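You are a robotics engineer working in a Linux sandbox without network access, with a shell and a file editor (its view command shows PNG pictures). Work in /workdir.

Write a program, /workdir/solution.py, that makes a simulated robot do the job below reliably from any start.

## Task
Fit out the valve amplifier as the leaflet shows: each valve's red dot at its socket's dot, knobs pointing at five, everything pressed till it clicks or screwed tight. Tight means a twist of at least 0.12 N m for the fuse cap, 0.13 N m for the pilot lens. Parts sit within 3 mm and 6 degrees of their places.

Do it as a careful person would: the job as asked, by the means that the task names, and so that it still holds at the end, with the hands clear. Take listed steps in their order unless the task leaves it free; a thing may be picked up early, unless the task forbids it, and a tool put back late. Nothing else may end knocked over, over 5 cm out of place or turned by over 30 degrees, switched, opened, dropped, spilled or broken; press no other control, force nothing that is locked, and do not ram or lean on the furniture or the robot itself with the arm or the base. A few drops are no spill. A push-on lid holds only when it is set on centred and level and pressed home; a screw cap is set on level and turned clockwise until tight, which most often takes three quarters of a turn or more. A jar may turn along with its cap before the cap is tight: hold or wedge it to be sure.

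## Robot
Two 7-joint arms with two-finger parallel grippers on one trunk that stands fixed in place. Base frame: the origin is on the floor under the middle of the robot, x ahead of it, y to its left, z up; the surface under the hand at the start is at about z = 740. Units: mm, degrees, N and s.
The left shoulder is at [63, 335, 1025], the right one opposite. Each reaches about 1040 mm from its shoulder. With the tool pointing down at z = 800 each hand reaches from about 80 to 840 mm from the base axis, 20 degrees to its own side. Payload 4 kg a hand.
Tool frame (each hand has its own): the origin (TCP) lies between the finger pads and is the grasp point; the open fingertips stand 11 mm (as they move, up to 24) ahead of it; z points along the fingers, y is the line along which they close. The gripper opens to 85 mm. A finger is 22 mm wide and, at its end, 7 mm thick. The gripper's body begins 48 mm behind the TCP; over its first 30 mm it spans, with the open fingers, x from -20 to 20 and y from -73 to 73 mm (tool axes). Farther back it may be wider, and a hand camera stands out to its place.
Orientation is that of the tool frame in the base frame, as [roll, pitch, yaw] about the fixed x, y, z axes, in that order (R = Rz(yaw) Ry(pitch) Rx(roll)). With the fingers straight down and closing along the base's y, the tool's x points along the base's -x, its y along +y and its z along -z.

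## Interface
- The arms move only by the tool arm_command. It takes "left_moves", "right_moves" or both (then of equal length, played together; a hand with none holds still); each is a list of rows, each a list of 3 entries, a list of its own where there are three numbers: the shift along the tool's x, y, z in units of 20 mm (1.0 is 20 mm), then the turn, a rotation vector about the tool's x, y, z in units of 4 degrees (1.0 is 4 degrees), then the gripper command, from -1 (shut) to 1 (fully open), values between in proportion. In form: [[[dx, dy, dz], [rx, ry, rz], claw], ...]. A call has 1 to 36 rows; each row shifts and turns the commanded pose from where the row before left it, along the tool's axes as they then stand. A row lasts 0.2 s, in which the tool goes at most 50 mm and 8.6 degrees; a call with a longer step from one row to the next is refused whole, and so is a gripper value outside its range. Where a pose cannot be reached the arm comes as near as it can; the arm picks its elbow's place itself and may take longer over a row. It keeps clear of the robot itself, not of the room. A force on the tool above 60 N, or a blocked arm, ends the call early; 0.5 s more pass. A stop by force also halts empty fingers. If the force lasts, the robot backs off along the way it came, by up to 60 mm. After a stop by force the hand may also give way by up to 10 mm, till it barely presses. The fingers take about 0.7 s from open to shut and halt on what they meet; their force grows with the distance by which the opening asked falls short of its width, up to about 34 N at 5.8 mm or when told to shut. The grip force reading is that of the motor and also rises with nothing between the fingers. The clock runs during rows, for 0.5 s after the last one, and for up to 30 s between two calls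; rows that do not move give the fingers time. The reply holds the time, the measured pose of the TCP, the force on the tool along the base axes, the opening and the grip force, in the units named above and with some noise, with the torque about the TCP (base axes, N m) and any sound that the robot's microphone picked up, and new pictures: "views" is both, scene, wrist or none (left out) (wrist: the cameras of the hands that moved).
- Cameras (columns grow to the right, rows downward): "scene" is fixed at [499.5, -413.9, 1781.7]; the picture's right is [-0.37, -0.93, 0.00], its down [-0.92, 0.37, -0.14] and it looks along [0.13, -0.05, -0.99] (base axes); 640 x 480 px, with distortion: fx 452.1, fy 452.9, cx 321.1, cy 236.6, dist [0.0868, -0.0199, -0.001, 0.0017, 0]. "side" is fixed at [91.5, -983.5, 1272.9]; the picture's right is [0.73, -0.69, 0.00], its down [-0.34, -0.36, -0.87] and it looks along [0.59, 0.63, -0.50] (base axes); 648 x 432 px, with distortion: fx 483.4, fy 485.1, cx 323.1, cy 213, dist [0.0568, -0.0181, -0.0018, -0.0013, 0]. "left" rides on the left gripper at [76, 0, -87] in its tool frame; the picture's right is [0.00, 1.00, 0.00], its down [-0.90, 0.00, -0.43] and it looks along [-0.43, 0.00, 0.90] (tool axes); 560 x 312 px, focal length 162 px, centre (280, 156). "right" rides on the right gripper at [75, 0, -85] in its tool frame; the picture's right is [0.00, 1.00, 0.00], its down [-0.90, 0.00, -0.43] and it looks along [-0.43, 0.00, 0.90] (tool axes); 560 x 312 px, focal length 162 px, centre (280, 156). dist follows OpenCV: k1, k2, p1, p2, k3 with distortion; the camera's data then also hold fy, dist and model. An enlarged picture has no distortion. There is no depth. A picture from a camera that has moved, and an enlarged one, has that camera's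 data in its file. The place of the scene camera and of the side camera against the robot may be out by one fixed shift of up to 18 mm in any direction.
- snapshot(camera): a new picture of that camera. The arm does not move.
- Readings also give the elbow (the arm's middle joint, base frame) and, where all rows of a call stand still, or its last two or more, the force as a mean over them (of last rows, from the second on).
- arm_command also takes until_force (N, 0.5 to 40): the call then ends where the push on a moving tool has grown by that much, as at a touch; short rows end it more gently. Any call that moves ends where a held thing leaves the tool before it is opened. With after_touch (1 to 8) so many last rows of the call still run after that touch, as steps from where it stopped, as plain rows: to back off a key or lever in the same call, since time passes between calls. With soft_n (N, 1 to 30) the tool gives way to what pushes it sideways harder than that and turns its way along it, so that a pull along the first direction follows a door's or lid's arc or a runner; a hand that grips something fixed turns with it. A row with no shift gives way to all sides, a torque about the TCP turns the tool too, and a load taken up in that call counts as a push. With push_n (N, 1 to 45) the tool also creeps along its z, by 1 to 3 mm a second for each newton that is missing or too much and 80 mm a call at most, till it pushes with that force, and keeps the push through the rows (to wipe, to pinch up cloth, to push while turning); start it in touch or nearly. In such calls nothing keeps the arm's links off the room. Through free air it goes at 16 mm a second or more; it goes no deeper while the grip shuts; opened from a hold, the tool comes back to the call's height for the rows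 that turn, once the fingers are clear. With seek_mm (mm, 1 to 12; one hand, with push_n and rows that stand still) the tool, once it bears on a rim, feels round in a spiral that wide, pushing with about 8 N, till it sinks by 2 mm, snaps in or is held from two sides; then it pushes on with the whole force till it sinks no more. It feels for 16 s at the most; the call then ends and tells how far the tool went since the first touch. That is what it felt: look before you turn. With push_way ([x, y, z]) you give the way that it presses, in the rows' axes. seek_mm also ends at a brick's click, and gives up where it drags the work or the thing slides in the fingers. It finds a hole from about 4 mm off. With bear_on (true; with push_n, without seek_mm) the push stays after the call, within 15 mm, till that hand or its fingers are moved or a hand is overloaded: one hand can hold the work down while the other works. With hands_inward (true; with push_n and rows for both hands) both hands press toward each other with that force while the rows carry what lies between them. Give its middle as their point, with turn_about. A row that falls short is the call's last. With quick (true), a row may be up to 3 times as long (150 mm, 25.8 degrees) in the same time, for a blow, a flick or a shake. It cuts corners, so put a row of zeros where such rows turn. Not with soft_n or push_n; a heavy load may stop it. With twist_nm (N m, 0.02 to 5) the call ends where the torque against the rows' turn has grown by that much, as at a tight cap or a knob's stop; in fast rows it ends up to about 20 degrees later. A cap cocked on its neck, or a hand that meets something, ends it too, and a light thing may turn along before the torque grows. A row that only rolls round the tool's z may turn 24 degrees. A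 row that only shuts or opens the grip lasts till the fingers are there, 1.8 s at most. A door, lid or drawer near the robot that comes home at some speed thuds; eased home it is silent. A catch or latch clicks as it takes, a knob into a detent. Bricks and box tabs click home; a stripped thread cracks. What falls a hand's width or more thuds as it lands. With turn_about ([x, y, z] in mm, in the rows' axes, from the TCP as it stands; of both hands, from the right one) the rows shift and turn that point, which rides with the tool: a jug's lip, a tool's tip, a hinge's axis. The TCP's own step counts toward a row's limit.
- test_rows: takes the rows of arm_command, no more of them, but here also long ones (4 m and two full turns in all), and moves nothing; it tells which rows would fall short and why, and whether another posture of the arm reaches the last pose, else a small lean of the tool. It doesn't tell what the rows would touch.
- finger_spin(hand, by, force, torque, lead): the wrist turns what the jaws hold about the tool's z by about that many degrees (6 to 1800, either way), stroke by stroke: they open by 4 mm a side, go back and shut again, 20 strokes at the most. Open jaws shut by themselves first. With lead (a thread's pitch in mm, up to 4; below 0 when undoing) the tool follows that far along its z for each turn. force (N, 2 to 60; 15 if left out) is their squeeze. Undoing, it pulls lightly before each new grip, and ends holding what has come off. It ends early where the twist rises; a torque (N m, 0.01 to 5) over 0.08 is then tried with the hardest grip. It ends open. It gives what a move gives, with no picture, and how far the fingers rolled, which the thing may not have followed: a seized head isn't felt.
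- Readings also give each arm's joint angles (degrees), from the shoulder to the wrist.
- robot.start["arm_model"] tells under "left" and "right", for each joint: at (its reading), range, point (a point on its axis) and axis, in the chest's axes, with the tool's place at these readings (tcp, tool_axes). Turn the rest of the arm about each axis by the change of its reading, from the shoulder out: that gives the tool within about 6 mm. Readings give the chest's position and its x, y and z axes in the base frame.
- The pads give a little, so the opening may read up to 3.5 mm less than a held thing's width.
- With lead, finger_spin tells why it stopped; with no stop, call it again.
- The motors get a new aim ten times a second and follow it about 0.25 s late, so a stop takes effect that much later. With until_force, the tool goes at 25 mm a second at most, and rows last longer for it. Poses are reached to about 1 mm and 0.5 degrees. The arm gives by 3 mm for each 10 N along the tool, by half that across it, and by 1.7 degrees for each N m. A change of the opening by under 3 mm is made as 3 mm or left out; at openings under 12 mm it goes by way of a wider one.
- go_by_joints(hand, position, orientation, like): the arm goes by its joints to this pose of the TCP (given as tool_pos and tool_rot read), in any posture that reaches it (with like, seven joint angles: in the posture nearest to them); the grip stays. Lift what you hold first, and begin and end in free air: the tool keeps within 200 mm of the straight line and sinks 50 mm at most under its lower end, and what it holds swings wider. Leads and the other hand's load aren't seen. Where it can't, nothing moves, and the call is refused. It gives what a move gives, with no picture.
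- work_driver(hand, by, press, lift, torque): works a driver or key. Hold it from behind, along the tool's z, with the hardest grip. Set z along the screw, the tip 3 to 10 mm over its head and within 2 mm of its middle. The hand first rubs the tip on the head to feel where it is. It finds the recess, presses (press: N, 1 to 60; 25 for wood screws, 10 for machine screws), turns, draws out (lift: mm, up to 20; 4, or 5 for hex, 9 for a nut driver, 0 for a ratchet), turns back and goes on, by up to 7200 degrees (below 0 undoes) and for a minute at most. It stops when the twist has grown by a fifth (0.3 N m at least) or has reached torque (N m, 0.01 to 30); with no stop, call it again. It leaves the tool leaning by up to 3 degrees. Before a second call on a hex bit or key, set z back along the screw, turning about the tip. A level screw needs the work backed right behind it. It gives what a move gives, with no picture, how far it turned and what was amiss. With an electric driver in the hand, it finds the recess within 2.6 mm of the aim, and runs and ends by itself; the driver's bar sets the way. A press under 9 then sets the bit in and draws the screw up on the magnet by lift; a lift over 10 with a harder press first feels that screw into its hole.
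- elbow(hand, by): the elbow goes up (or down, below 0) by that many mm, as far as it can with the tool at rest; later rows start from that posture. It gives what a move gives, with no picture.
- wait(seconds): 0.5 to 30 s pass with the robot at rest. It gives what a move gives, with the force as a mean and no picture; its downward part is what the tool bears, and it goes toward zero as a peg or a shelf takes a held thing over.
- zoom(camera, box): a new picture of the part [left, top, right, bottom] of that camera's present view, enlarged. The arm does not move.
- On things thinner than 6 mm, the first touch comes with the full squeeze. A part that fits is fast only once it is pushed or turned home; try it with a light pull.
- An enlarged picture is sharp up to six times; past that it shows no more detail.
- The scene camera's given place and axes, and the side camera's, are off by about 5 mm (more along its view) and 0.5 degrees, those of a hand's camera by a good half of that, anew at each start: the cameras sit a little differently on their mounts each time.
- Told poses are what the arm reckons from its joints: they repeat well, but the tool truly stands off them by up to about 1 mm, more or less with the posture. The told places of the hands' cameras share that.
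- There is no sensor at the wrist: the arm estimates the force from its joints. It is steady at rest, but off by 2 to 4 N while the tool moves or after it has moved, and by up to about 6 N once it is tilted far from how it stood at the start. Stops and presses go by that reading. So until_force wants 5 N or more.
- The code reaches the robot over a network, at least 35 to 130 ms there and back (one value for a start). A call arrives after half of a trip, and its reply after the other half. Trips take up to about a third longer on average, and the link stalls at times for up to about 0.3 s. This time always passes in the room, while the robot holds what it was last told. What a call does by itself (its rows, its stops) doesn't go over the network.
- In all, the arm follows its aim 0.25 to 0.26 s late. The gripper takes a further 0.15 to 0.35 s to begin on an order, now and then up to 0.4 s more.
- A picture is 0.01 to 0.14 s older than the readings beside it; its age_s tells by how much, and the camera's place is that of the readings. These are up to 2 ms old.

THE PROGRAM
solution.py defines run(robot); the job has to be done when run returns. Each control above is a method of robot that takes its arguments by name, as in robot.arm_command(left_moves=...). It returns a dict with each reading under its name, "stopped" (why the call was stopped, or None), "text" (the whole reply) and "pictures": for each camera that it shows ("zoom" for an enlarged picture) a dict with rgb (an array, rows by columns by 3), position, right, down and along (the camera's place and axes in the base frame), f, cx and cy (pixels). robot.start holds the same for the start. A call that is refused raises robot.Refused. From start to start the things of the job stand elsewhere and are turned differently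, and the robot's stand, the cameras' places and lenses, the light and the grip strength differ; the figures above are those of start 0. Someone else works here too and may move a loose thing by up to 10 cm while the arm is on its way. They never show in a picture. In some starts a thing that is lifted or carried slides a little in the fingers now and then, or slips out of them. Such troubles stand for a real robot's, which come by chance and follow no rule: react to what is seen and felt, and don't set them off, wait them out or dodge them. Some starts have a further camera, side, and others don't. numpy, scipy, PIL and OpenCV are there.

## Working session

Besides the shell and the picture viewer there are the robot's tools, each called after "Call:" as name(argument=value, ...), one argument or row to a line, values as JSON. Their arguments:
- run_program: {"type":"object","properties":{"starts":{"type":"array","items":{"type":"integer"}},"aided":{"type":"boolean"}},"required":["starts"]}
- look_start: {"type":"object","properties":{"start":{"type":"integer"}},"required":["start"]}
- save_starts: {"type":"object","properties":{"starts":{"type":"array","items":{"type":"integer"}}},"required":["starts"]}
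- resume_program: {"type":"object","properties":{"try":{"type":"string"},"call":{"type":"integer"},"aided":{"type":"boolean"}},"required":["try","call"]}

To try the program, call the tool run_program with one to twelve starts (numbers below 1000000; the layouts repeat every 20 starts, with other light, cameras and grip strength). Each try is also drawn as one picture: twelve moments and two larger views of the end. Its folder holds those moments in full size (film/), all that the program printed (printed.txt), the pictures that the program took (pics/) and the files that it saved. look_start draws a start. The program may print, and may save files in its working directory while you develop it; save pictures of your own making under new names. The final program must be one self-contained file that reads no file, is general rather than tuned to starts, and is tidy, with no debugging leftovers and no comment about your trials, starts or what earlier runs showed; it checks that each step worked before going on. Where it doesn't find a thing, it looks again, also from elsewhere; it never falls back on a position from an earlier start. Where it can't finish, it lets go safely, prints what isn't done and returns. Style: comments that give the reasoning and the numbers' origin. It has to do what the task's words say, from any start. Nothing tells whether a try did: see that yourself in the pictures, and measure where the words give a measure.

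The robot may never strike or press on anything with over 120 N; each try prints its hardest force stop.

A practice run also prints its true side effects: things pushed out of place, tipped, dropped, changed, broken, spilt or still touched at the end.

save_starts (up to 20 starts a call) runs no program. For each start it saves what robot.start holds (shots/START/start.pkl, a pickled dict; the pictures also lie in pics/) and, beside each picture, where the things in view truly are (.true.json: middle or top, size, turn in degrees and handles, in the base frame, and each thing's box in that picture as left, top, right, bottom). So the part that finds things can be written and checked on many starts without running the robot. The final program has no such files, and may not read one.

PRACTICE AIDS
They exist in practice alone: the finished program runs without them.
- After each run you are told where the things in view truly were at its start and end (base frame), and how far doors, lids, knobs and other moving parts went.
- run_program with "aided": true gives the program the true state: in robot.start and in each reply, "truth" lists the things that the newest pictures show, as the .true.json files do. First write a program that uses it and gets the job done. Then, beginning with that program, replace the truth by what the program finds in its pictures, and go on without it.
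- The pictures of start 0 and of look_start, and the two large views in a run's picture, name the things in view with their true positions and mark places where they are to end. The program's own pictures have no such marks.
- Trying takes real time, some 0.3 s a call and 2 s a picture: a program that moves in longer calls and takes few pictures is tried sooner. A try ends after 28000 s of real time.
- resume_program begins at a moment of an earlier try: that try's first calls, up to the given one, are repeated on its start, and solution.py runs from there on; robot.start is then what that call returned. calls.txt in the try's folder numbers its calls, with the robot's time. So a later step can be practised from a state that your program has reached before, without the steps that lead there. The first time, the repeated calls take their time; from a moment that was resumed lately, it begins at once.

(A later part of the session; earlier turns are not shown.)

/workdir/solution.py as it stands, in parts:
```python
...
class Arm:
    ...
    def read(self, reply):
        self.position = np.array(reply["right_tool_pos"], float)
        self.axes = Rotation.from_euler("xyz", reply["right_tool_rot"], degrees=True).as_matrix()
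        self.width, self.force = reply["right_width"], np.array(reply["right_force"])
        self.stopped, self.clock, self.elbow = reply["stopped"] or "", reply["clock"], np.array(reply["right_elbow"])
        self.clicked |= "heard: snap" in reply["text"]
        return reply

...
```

```bash
cd /workdir; for r in runs/04[0-9]* runs/05[0-8]*; do [ -f $r/log.txt ] || continue; g=$(grep -c '> grasp' $r/log.txt); d=$(grep 'arm_co.*left the tool' $r/log.txt | wc -l); rl=$(grep -c '> install guard' $r/log.txt); echo "$(basename $r) g$g d$d r$rl $(grep -A4 'arm_co.*left the tool' $r/log.txt | grep -o 'look_again ([a-z]* *[a-z]*' | sed 's/look_again (//' | tr '\n' ',')"; done | awk '{g+=substr($2,2); d+=substr($3,2); r+=substr($4,2); n++; if (substr($3,2)>0) print} END {print n,"runs",g,"grasps",d,"drops",r,"rail installs"}'; grep -l 'look_again (guard' runs/*/log.txt; ls exp; cat exp/dropper.py exp/rec.py exp/e60.py; cat rl.sh
```

```text
042_start212 g30 d1 r2 pilot lens,
047_start216 g34 d3 r2 pilot lens,knob ,
047_start217 g32 d2 r2 power valve,power valve,
055_start228 g26 d1 r0 
055_start229 g30 d1 r2 
055_start235 g28 d1 r2 
057_start240 g26 d1 r2 shield can,
058_start255 g37 d4 r2 rectifier valve,rectifier valve,preamp valve,knob ,
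53 runs 1312 grasps 14 drops 93 rail installs
runs/052_start224/log.txt
runs/052_start225/log.txt
runs/052_start227/log.txt
ba.py
ba2.py
circ.py
dev.py
drop.py
dropper.py
e1.py
e10.py
e11.py
e12.py
e13.py
e14.py
e15.py
e16.py
e2.py
e20.py
e21.py
e22.py
e23.py
e3.py
e4.py
e5.py
e50.py
e6.py
e60.py
e61.py
e7.py
e70.py
e8.py
e9.py
he0.npy
job.py
lib.py
m1.py
rec.py
# dev only: opens the fingers at a random moment of a carry
import random
class Dropper:
    armed=False; rng=random.Random(0)
_follow=Arm.follow; _travel=Scout.travel
def travel(s,position,axes):
    if s.held and Dropper.armed and Dropper.rng.random()<0.7:
        Dropper.armed=False; arm=s.arm; send=arm.send; f=Dropper.rng.random()
        def cut(rows,**o):
            del arm.send
            k=int(f*max(len(rows)-6,0)); claw=float(np.clip((arm.width+14)/42.5-1,-1,1))
            r=[[*row,-1.0 if i<k else claw] for i,row in enumerate(rows[:k+4])]
            arm.read(s.robot.arm_command(right_moves=r,views='none')); arm.aim=arm.position,arm.axes
            arm.grip(0); say('DROPPED',s.held.shape.name,'row',k,'of',len(rows),s.carried().middle)
            arm.stopped='the held thing left the tool'
        arm.send=cut
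    return _travel(s,position,axes)
Scout.travel=travel
trace(Scout,'find_fallen')
def run(robot):
    DEV.__init__(robot); rng=Dropper.rng; rng.seed(int(robot.start['right_tool_pos'][0]*10)); small=rng.random()<SMALL
    try:
        park_left_arm(DEV); J=Fitter(DEV); J.take_stock(J.find_chassis())
        for st in STEPS[9 if small else 0:-2]:
            Dropper.armed=rng.random()<(0.3 if st[0] in (RECTIFIER,POWER,PREAMP,CAN) else 0.9 if small else 0.5)
            try: J.fit_part(J.home_of(*st))
            except Trouble as e:
                say('GAVE UP',e); save(J,'ck_%d.pkl'%DEV.calls)
                if J.held: J.let_go(J.arm.width+7)
                for t in J.bench.parts(*KIT):
                    if t.upset: J.bench.replace(t); J.bench.fitted.append(t)
    except Exception: say('CRASH',traceback.format_exc()[-900:]); print('CRASH')
SMALL=0.6
def run(robot):
    DEV.__init__(robot); DEV.verbose=False
    try:
        J=Fitter(DEV); park_left_arm(DEV)
        J.take_stock(J.find_chassis()); save(J,'ck_%d.pkl'%DEV.calls)
        arm=J.arm
        _g=Arm.grip
        def g(s,o): _g(s,o); say('grip',o,'w',s.width,'F',s.force)
        Arm.grip=g
        _l=Mover.let_go
        def l(s,o): _l(s,o); DEV.snapshot(camera='right')
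        Mover.let_go=l
        for st in STEPS[-2:]: J.fit_part(J.home_of(*st))
        h=J.bench.fitted[-1]; hold=rail_holds().best(*rail_holds().rate(h,arm,J.relief(h)))[1]
        for k in range(3):
            J.grasp(h,hold); J.arm.go(J.arm.aim[0]+8*UP); pos,ax=tool_for(J.held,h.foot,h.axes); pos=pos+vec(0,[0,1.5,-1.5][k],0); J.insert(pos,ax,HANDLING[RAIL]._replace(entry=4,loose=19)); J.let_go(28); J.set_right(h)
    except Exception: say('CRASH',traceback.format_exc()[-900:]); print('CRASH')
#!/bin/bash
# recovery log: rl.sh RUN [fromcall] [tocall]
awk -v a=${2:-0} -v b=${3:-99999} '$2>=a && $2<=b' runs/$1/log.txt | awk '/DROPPED/{on=1} /> fit_part/{on=0} on||/ ! |GAVE|CRASH/' | grep -v 'arm_co\|finger\|> exam\|> grasp\|inspect\|> put_down\|< install\|> recover\|MOVED\|INHAND\|> make_room\|< make_room'"${G:+\\|$G}" | sed "s/ valve//g; s/ s0.00//g; s/array//g; s/'//g; s/  */ /g; s/\[ /[/g; s/ \]/]/g; s/^ *[0-9]* //; s/the held thing left the tool/DROP/" | cut -c1-${W:-125}
```

```bash
cd /workdir; ls; cat mk.sh; wc -l src/*.py; cat src/90_run.py
```

```text
b.sh
dev
exp
fallback1.py
hs.sh
lg.sh
mk.sh
mont.py
pics
rect.py
rl.sh
runs
shots
sl.sh
solution.py
src
src_bak1
src_bak2
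start0
v
#!/bin/bash
# solution.py = src/*.py ; with arguments, exp/ARG.py are appended (dev hooks / experiments)
cd /workdir
python3 - "$@" <<'PY'
import glob,sys
parts=[open(f).read().strip('\n') for f in sorted(glob.glob('src/*.py'))]
text='\n\n\n'.join(parts)+'\n'
open('dev/prog.py','w').write(text)
for a in sys.argv[1:]: text+='\n\n'+open(f'exp/{a}.py').read()
open('solution.py','w').write(text)
import runpy; assert 'run' in runpy.run_path('solution.py') or print('no run') or 1
PY
    16 src/00_head.py
    65 src/10_base.py
   161 src/20_shapes.py
    55 src/25_parts.py
   205 src/30_pictures.py
   300 src/40_bench.py
    50 src/45_relief.py
   157 src/50_arm.py
   162 src/55_holds.py
   320 src/60_looking.py
   221 src/70_moving.py
   276 src/80_fitting.py
    19 src/90_run.py
  2007 total
def park_left_arm(robot):
    """The left hand starts over the bench; it goes up and out to its own side."""
    start = robot.start
    axes = Rotation.from_euler("xyz", start["left_tool_rot"], degrees=True).as_matrix()
    step = axes.T @ (vec(380, 480, 1080) - start["left_tool_pos"]) / 16
    robot.arm_command(left_moves=[[(step / 20).tolist(), [0, 0, 0], 1]] * 16, views="none")


def run(robot):
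    fitter, left = Fitter(robot), list(STEPS)
    try:
        park_left_arm(robot)
        fitter.survey()
        while left:
            fitter.fit_part(fitter.home_of(*left[0]))
            left.pop(0)
    except (Trouble, robot.Refused) as trouble:
        print(f"Stopped: {trouble}. Not fitted: {', '.join(shape.name for shape, _ in left)}.")
    fitter.retire()
```

```bash
cd /workdir; ./mk.sh dev job; python3 -c "import ast;ast.parse(open('solution.py').read())"; cat src/00_head.py src/10_base.py src/20_shapes.py src/25_parts.py
```

```text
"""Fits out the valve amplifier with the right arm, in the leaflet's order.

Every thing is a small model of convex solids. The same models are matched to the hand camera's
pictures, tell what hides what, and make a height map that the hand is kept above.
Units: mm, degrees, N.
"""
import collections
import contextlib
import functools
import itertools

import cv2
import numpy as np
from scipy import ndimage
from scipy.optimize import least_squares
from scipy.spatial.transform import Rotation
UP = np.array([0.0, 0.0, 1.0])


class Trouble(Exception):
    """A step did not work; the caller looks again and tries once more."""

    def __init__(self, text, *lost):
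        super().__init__(text)
        self.lost = lost  # the things that may no longer be where they were


def vec(*values):
    return np.array(values, float)


def unit(v):
    return v / (np.linalg.norm(v, axis=-1, keepdims=True) + 1e-12)


def ramp(x, low, high):
    return np.clip((x - low) / (high - low), 0, 1)


def turn(axis, degrees):
    return Rotation.from_rotvec(unit(np.asarray(axis, float)) * np.radians(degrees)).as_matrix()


def level(azimuth):
    """The level unit vector (or vectors) with this azimuth."""
    a = np.radians(azimuth)
    return np.stack([np.cos(a), np.sin(a), 0 * a], -1)


def azimuth_of(v):
    return np.degrees(np.arctan2(v[1], v[0]))


def wrap(degrees, about=0.0):
    return (degrees - about + 180) % 360 - 180 + about


def angle_between(a, b):
    return np.degrees(np.arccos(np.clip(unit(a) @ unit(b), -1, 1)))


def grid(*ranges):
    """All combinations of the given values, one to a row."""
    return np.stack(np.meshgrid(*ranges, indexing="ij"), -1).reshape(-1, len(ranges)).astype(float)


def attitude(heading, pitch=0.0, roll=0.0):
    """The tool's axes. With pitch and roll zero the fingers point down and the camera is on the
    side of `heading`. Pitch swings the fingers toward that side and keeps the closing line level;
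    roll tips the closing line."""
    angles = np.stack(np.broadcast_arrays(heading, roll, np.negative(pitch)), -1)
    turnings = Rotation.from_euler("ZXY", angles.reshape(-1, 3), degrees=True).as_matrix()
    return turnings.reshape(*angles.shape, 3) * [1, -1, -1]


def angles_of(axes):
    """Heading, pitch and roll: the inverse of attitude()."""
    heading = azimuth_of(axes[:, 1]) + 90
    roll = -np.degrees(np.arcsin(np.clip(axes[2, 1], -1, 1)))
    fingers = (turn(UP, heading) @ turn([1, 0, 0], roll)).T @ axes[:, 2]
    return vec(wrap(heading), np.degrees(np.arctan2(fingers[0], -fingers[2])), roll)
# ---------------------------------------------------------------- shapes

COLOURS = ("grey", "smoky", "bright", "pale", "black", "white", "red", "green", "brown", "pine", "gold", "glint")
SHINY = ("grey", "smoky", "bright", "pale", "black", "brown")  # seen at a slant, these only mirror or let through what is around them


def spread(length, step):
    """Fractions at the middles of equal pieces of about `step`."""
    n = max(1, round(length / step))
    return (np.arange(n) + 0.5) / n


class Solid:
    """A convex stack of polygons, with sample points on its skin and its edges. The colours are
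    those of the bottom, of each band and of the top; None where the look can't be foretold."""

    def __init__(self, rings, colours, step, clear=False):
        self.corners, self.colours, self.clear = np.concatenate(rings), colours, clear
        n = len(rings[0])
        lid = unit(rings[-1].mean(0) - rings[0].mean(0))
        # The bottom and the top are bands that shrink to a point.
        rings = [0 * rings[0] + rings[0].mean(0), *rings, 0 * rings[-1] + rings[-1].mean(0)]
        normals, offsets, skin, edges = [], [], [], []
        for band, (low, high) in enumerate(zip(rings, rings[1:])):
            low2, high2 = np.roll(low, -1, 0), np.roll(high, -1, 0)
            cap = band in (0, len(colours) - 1)
            normals.append(np.tile(lid if band else -lid, (n, 1)) if cap else unit(np.cross(high2 - low, high - low2)))
            offsets.append(np.sum(normals[-1] * low, 1))
            rise = spread(np.linalg.norm(high - low, axis=1).mean(), step)[:, None]
            for i in range(n):
                face, up = band * n + i, high[i] - low[i]
                across = spread(max(np.linalg.norm(low2[i] - low[i]), np.linalg.norm(high2[i] - high[i])), step)
                da, db = (low2[i] - low[i]) / len(across), (high2[i] - high[i]) / len(across)
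                for s in across * len(across):
                    a, b = low[i] + s * da, high[i] + s * db
                    area = np.linalg.norm(np.cross(da + rise * (db - da), b - a), axis=1) / len(rise)
                    skin.append(np.c_[a + rise * (b - a), area, 0 * area + face, 0 * area + band])
                    edges += [[*a, *da, face, face - n]] if band else []
                edges += [] if cap else [[*(low[i] + t * up), *up / len(rise), face, band * n + (i - 1) % n] for t in rise]
        self.normals, self.offsets = np.concatenate(normals), np.concatenate(offsets)
        self.skin, self.edges = np.concatenate(skin), np.array(edges)
        self.faces = self.edges[:, 6:].astype(int)
        self.sharp = np.prod(self.normals[self.faces], 1).sum(1) < 0.8
        self.planes = np.c_[self.normals, self.offsets][n - 1:1 - n]

    def crossing(self, points, ways):
        """Where the lines point + t * way enter and leave; they miss where that is out of order."""
        slope = ways @ self.planes[:, :3].T
        t = (self.planes[:, 3] - points @ self.planes[:, :3].T) / np.where(np.abs(slope) < 1e-9, 1e-9, slope)
        return np.where(slope <= -1e-9, t, -1e9).max(1), np.where(slope > -1e-9, t, 1e9).min(1)


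def lathe(outline, colours, at=(0, 0), clear=False):
    """A round solid from (height, radius) pairs."""
    rings = [level(np.arange(20) * 18.0) * radius + [*at, height] for height, radius in outline]
    return Solid(rings, colours, np.clip(outline[0][1] / 3.5, 1.5, 8), clear)


def drum(low, high, radius, side=None, top=None, bottom=None, **how):
    return lathe([(low, radius), (high, radius)], (bottom, side, top), **how)


def prism(polygon, zs, side=None, top=None, step=8.0):
    return Solid([np.c_[polygon, [z] * len(polygon)] for z in zs], (None, side, top), step)


def block(xs, ys, zs, side=None, top=None, step=8.0):
    (x0, x1), (y0, y1) = sorted(xs), sorted(ys)
    return prism([(x0, y0), (x1, y0), (x1, y1), (x0, y1)], zs, side, top, step)


class Shape:
    """Solids in a frame of their own: the origin is the middle of the foot, z the upright axis."""

    def __init__(self, name, *solids, turned=True, droop=0.0, dot=None):
        self.name, self.solids = name, solids
        self.turned = turned  # it looks the same from all round
        self.droop = droop  # lying, its top end is lower by this angle
        self.dot = dot  # radius and height of a valve's red dot on its side
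        corners = np.concatenate([s.corners for s in solids])
        self.length = corners[:, 2].max()
        self.radius = np.linalg.norm(corners[:, :2], axis=1).max()
        self.size = np.linalg.norm(corners - UP * self.length / 2, axis=1).max()
        self.hull = np.concatenate([s.edges[:, :3] for s in solids] + [s.skin[:, :3] for s in solids])

    def hides(self, points, eye, own=False):
        ways = unit(eye - points)
        hidden = np.zeros(len(points), bool)
        for solid in self.solids:
            if not (own and solid.clear):
                enter, leave = solid.crossing(points, ways)
                hidden |= (leave > np.maximum(enter, 0) + 1.5) & (enter < np.linalg.norm(eye - points, axis=1))
        return hidden

    def seen_from(self, eye):
        """The skin (point, colour, weight) and the edges (point, way across, weight) in sight. A
        band weighs as the root of its apparent area, so that small marks have a say too."""
        skin, edges = [np.zeros((0, 5))], []
        for solid in self.solids:
            slant = np.sum(solid.normals[solid.skin[:, 4].astype(int)] * unit(eye - solid.skin[:, :3]), 1)
            for band, colour in enumerate(solid.colours):
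                area = solid.skin[:, 3] * slant * (ramp(slant, 0.45, 0.8) if colour in SHINY else 1)
                chosen = np.flatnonzero((solid.skin[:, 5] == band) & (area > 0)) if colour else []
                if len(chosen):
                    chosen = chosen[~self.hides(solid.skin[chosen, :3], eye, True)]
                    weight = area[chosen] / np.sqrt(area[chosen].sum() + 20)
                    skin.append(np.c_[solid.skin[chosen, :3], np.full(len(chosen), COLOURS.index(colour)), weight])
            one, other = (solid.normals @ eye > solid.offsets)[solid.faces].T
            shown = solid.edges[(one != other) | (one & solid.sharp & (not solid.clear))]
            across = np.cross(shown[:, 3:6], unit(eye - shown[:, :3]))
            edges.append(np.c_[shown[:, :3], unit(across), np.linalg.norm(across, axis=1)])
        edges = np.concatenate(edges)
        return np.concatenate(skin), edges[~self.hides(edges[:, :3], eye, True)]


class Thing:
    """A shape at a place. The x axis points to a valve's dot, or along a knob's pointer."""

    def __init__(self, shape, foot, axes):
        self.shape, self.foot, self.axes = shape, foot, axes
        self.score, self.checked = 0.0, False  # how well it matches, and whether that was seen from close by
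        self.upset = False  # it has fallen or been knocked, and may rest any way up

    @property
    def middle(self):
        return self.at(UP * self.shape.length / 2)

    @property
    def top(self):
        return self.at(UP * self.shape.length)

    @property
    def standing(self):
        return self.axes[2, 2] > 0.7

    @property
    def inverted(self):
        return self.axes[2, 2] < -0.7

    @property
    def yaw(self):
        return azimuth_of(self.axes[:, 0])

    def at(self, local):
        return self.foot + local @ self.axes.T

    def local(self, points):
        return (points - self.foot) @ self.axes

    def moved(self, shift, turning=np.eye(3)):
        return Thing(self.shape, self.middle + shift + turning @ (self.foot - self.middle), turning @ self.axes)

    def contains(self, points):
        return any((self.local(points) @ s.planes[:, :3].T < s.planes[:, 3]).all(1).any() for s in self.shape.solids)

    def hides(self, points, eye):
        ways = unit(points - eye)
        near = np.linalg.norm(np.cross(ways, self.middle - eye), axis=1) < self.shape.size
        if near.any():
            near[near] = self.shape.hides(self.local(points[near]), self.local(eye))
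        return near
# ---------------------------------------------------------------- the kit
# Sizes were measured on enlarged pictures of the parts, to about half a millimetre.


def valve(name, base, radius, length, micas, droop, dot):
    """Pins and base, clear glass, gold rods up to the grey anode between two mica discs, a mirrored dome."""
    start, shoulder = base[-1].corners[:, 2].max(), length - 0.55 * radius
    dome = [(shoulder + 0.55 * radius * np.sin(a), radius * np.cos(a)) for a in (0, 0.45, 0.9, 1.35)]
    return Shape(name, *base, drum(start, shoulder, radius, clear=True), drum(start + 1, micas[0] - 1.5, 2.8, "gold"),
                 drum(*micas, 0.68 * radius, "smoky"), *[drum(h - 0.5, h + 0.5, radius - 2.2, "glint") for h in micas],
                 lathe(dome, (None, None, "grey", "bright", "grey")), droop=droop, dot=dot)


RECTIFIER = valve("rectifier valve", [drum(0, 12, 9.5), drum(12, 31, 16.5, "brown")], 14.5, 86, (41.5, 70.5), 3.5, (16.5, 22))
POWER = valve("power valve", [drum(0, 12, 9.5), drum(12, 31, 16.5, "black")], 15.5, 100, (41.5, 83.5), 2, (16.5, 22))
PREAMP = valve("preamp valve", [drum(0, 7, 6.2, bottom="smoky")], 10.5, 56, (16.8, 44.3), 1, (10.5, 28.8))
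CAN = Shape("shield can", drum(0, 56, 14.5, "bright", "bright", "black"))
BULB = Shape("pilot bulb", drum(0, 10, 4.4),
             lathe([(10, 4.4), (15, 5.3), (20, 5.2), (23.5, 3.7), (25, 1.5)], (None, *["white"] * 5)))
FUSE = Shape("fuse", drum(0, 6, 3.1, "bright", None, "pale"), drum(6, 26, 3, clear=True), drum(26, 32, 3.1, "bright", "pale"))
LENS = Shape("pilot lens", drum(0, 12, 9.5, "grey"), lathe([(12, 9.5), (25, 9.5), (29, 5.5)], (None, *["green"] * 3)))
CAP = Shape("fuse cap", drum(0, 20.5, 9.7, "black", "black", "black"))
KNOB = Shape("knob", drum(0, 13, 11.1, "red", "red", "red"),
             prism([(-13.6, -5), (-2.5, -5.75), (17.5, -1.2), (17.5, 1.2), (-2.5, 5.75), (-13.6, 5)], (13, 21), "red", "red", 2),
             block((0, 16.4), (-0.9, 0.9), (21, 21.2), None, "white", 1.5), turned=False)
RACK = Shape("valve rack", block((-91, 91), (-56, 56), (0, 22), None, "pine"), turned=False)
STAND = Shape("rail stand", block((-40.5, 40.5), (-63, 63), (0, 20), None, "pine"), turned=False)
FUSE_BLOCK = Shape("fuse block", block((-48.5, 48.5), (-20, 20), (0, 16), None, "pine", 5), turned=False)


def rod(start, end):
    """A piece of a rail's chromed tube, in its x-z plane."""
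    ring = level(np.arange(20) * 18.0) @ turn([0, 1, 0], np.degrees(np.arctan2(end[0] - start[0], end[1] - start[1]))).T * 4
    return Solid([ring + (x, 0, z) for x, z in (start, end)], (None, "bright", None), 3)


# A rail's x axis lies along its bar. Its bends have a radius of 16.
ARCH = [(-48, 120), (-45.9, 128), (-40, 133.9), (-32, 136), (32, 136), (40, 133.9), (45.9, 128), (48, 120)]
RAIL = Shape("guard rail", *[drum(0, 120, 4, "bright", at=(x, 0)) for x in (-48, 48)],
             *map(rod, ARCH, ARCH[1:]), turned=False)

PLATE = 53.5  # the chassis plate above the bench
# Places on the plate, from its middle: x to the rear, y to the left.
OCTAL_SOCKETS = [(55, 47), (55, -4), (55, -55)]
NOVAL_SOCKETS = [(-6, 20), (-6, -32), (-6, -84)]
SOCKET_DOTS = np.array([(x - 25.5, y, 0) for x, y in OCTAL_SOCKETS] + [(x - 20, y, 0) for x, y in NOVAL_SOCKETS])
FUSE_HOLDER, PILOT_HOLDER = (-12, 100), (-62, 100)
SHAFTS = [(-65, 30), (-65, -35), (-65, -100)]
RAIL_PLACES = [(0, -167), (0, 167)]  # the far one first, or the near one would be in its way
CHASSIS = Shape("chassis", block((-95, 95), (-180, 180), (-PLATE, 0), step=40),
                block((27, 88), (82, 154), (0, 62), step=40), block((30, 88), (-154, -92), (0, 56), step=40),
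                *[drum(0, 12.8, 16.5, at=p) for p in OCTAL_SOCKETS], *[drum(0, 14.3, 12, at=p) for p in NOVAL_SOCKETS],
                drum(0, 8, 11, at=FUSE_HOLDER), drum(0, 8.5, 11, at=PILOT_HOLDER), *[drum(0, 15, 5, at=p) for p in SHAFTS])
# The ledge behind the chassis and the leaflet on it, in the chassis' frame.
LEDGE = Shape("ledge", block((128, 250), (-700, 700), (-PLATE, 30), step=200), block((145, 250), (-230, 220), (30, 200), step=200))
```

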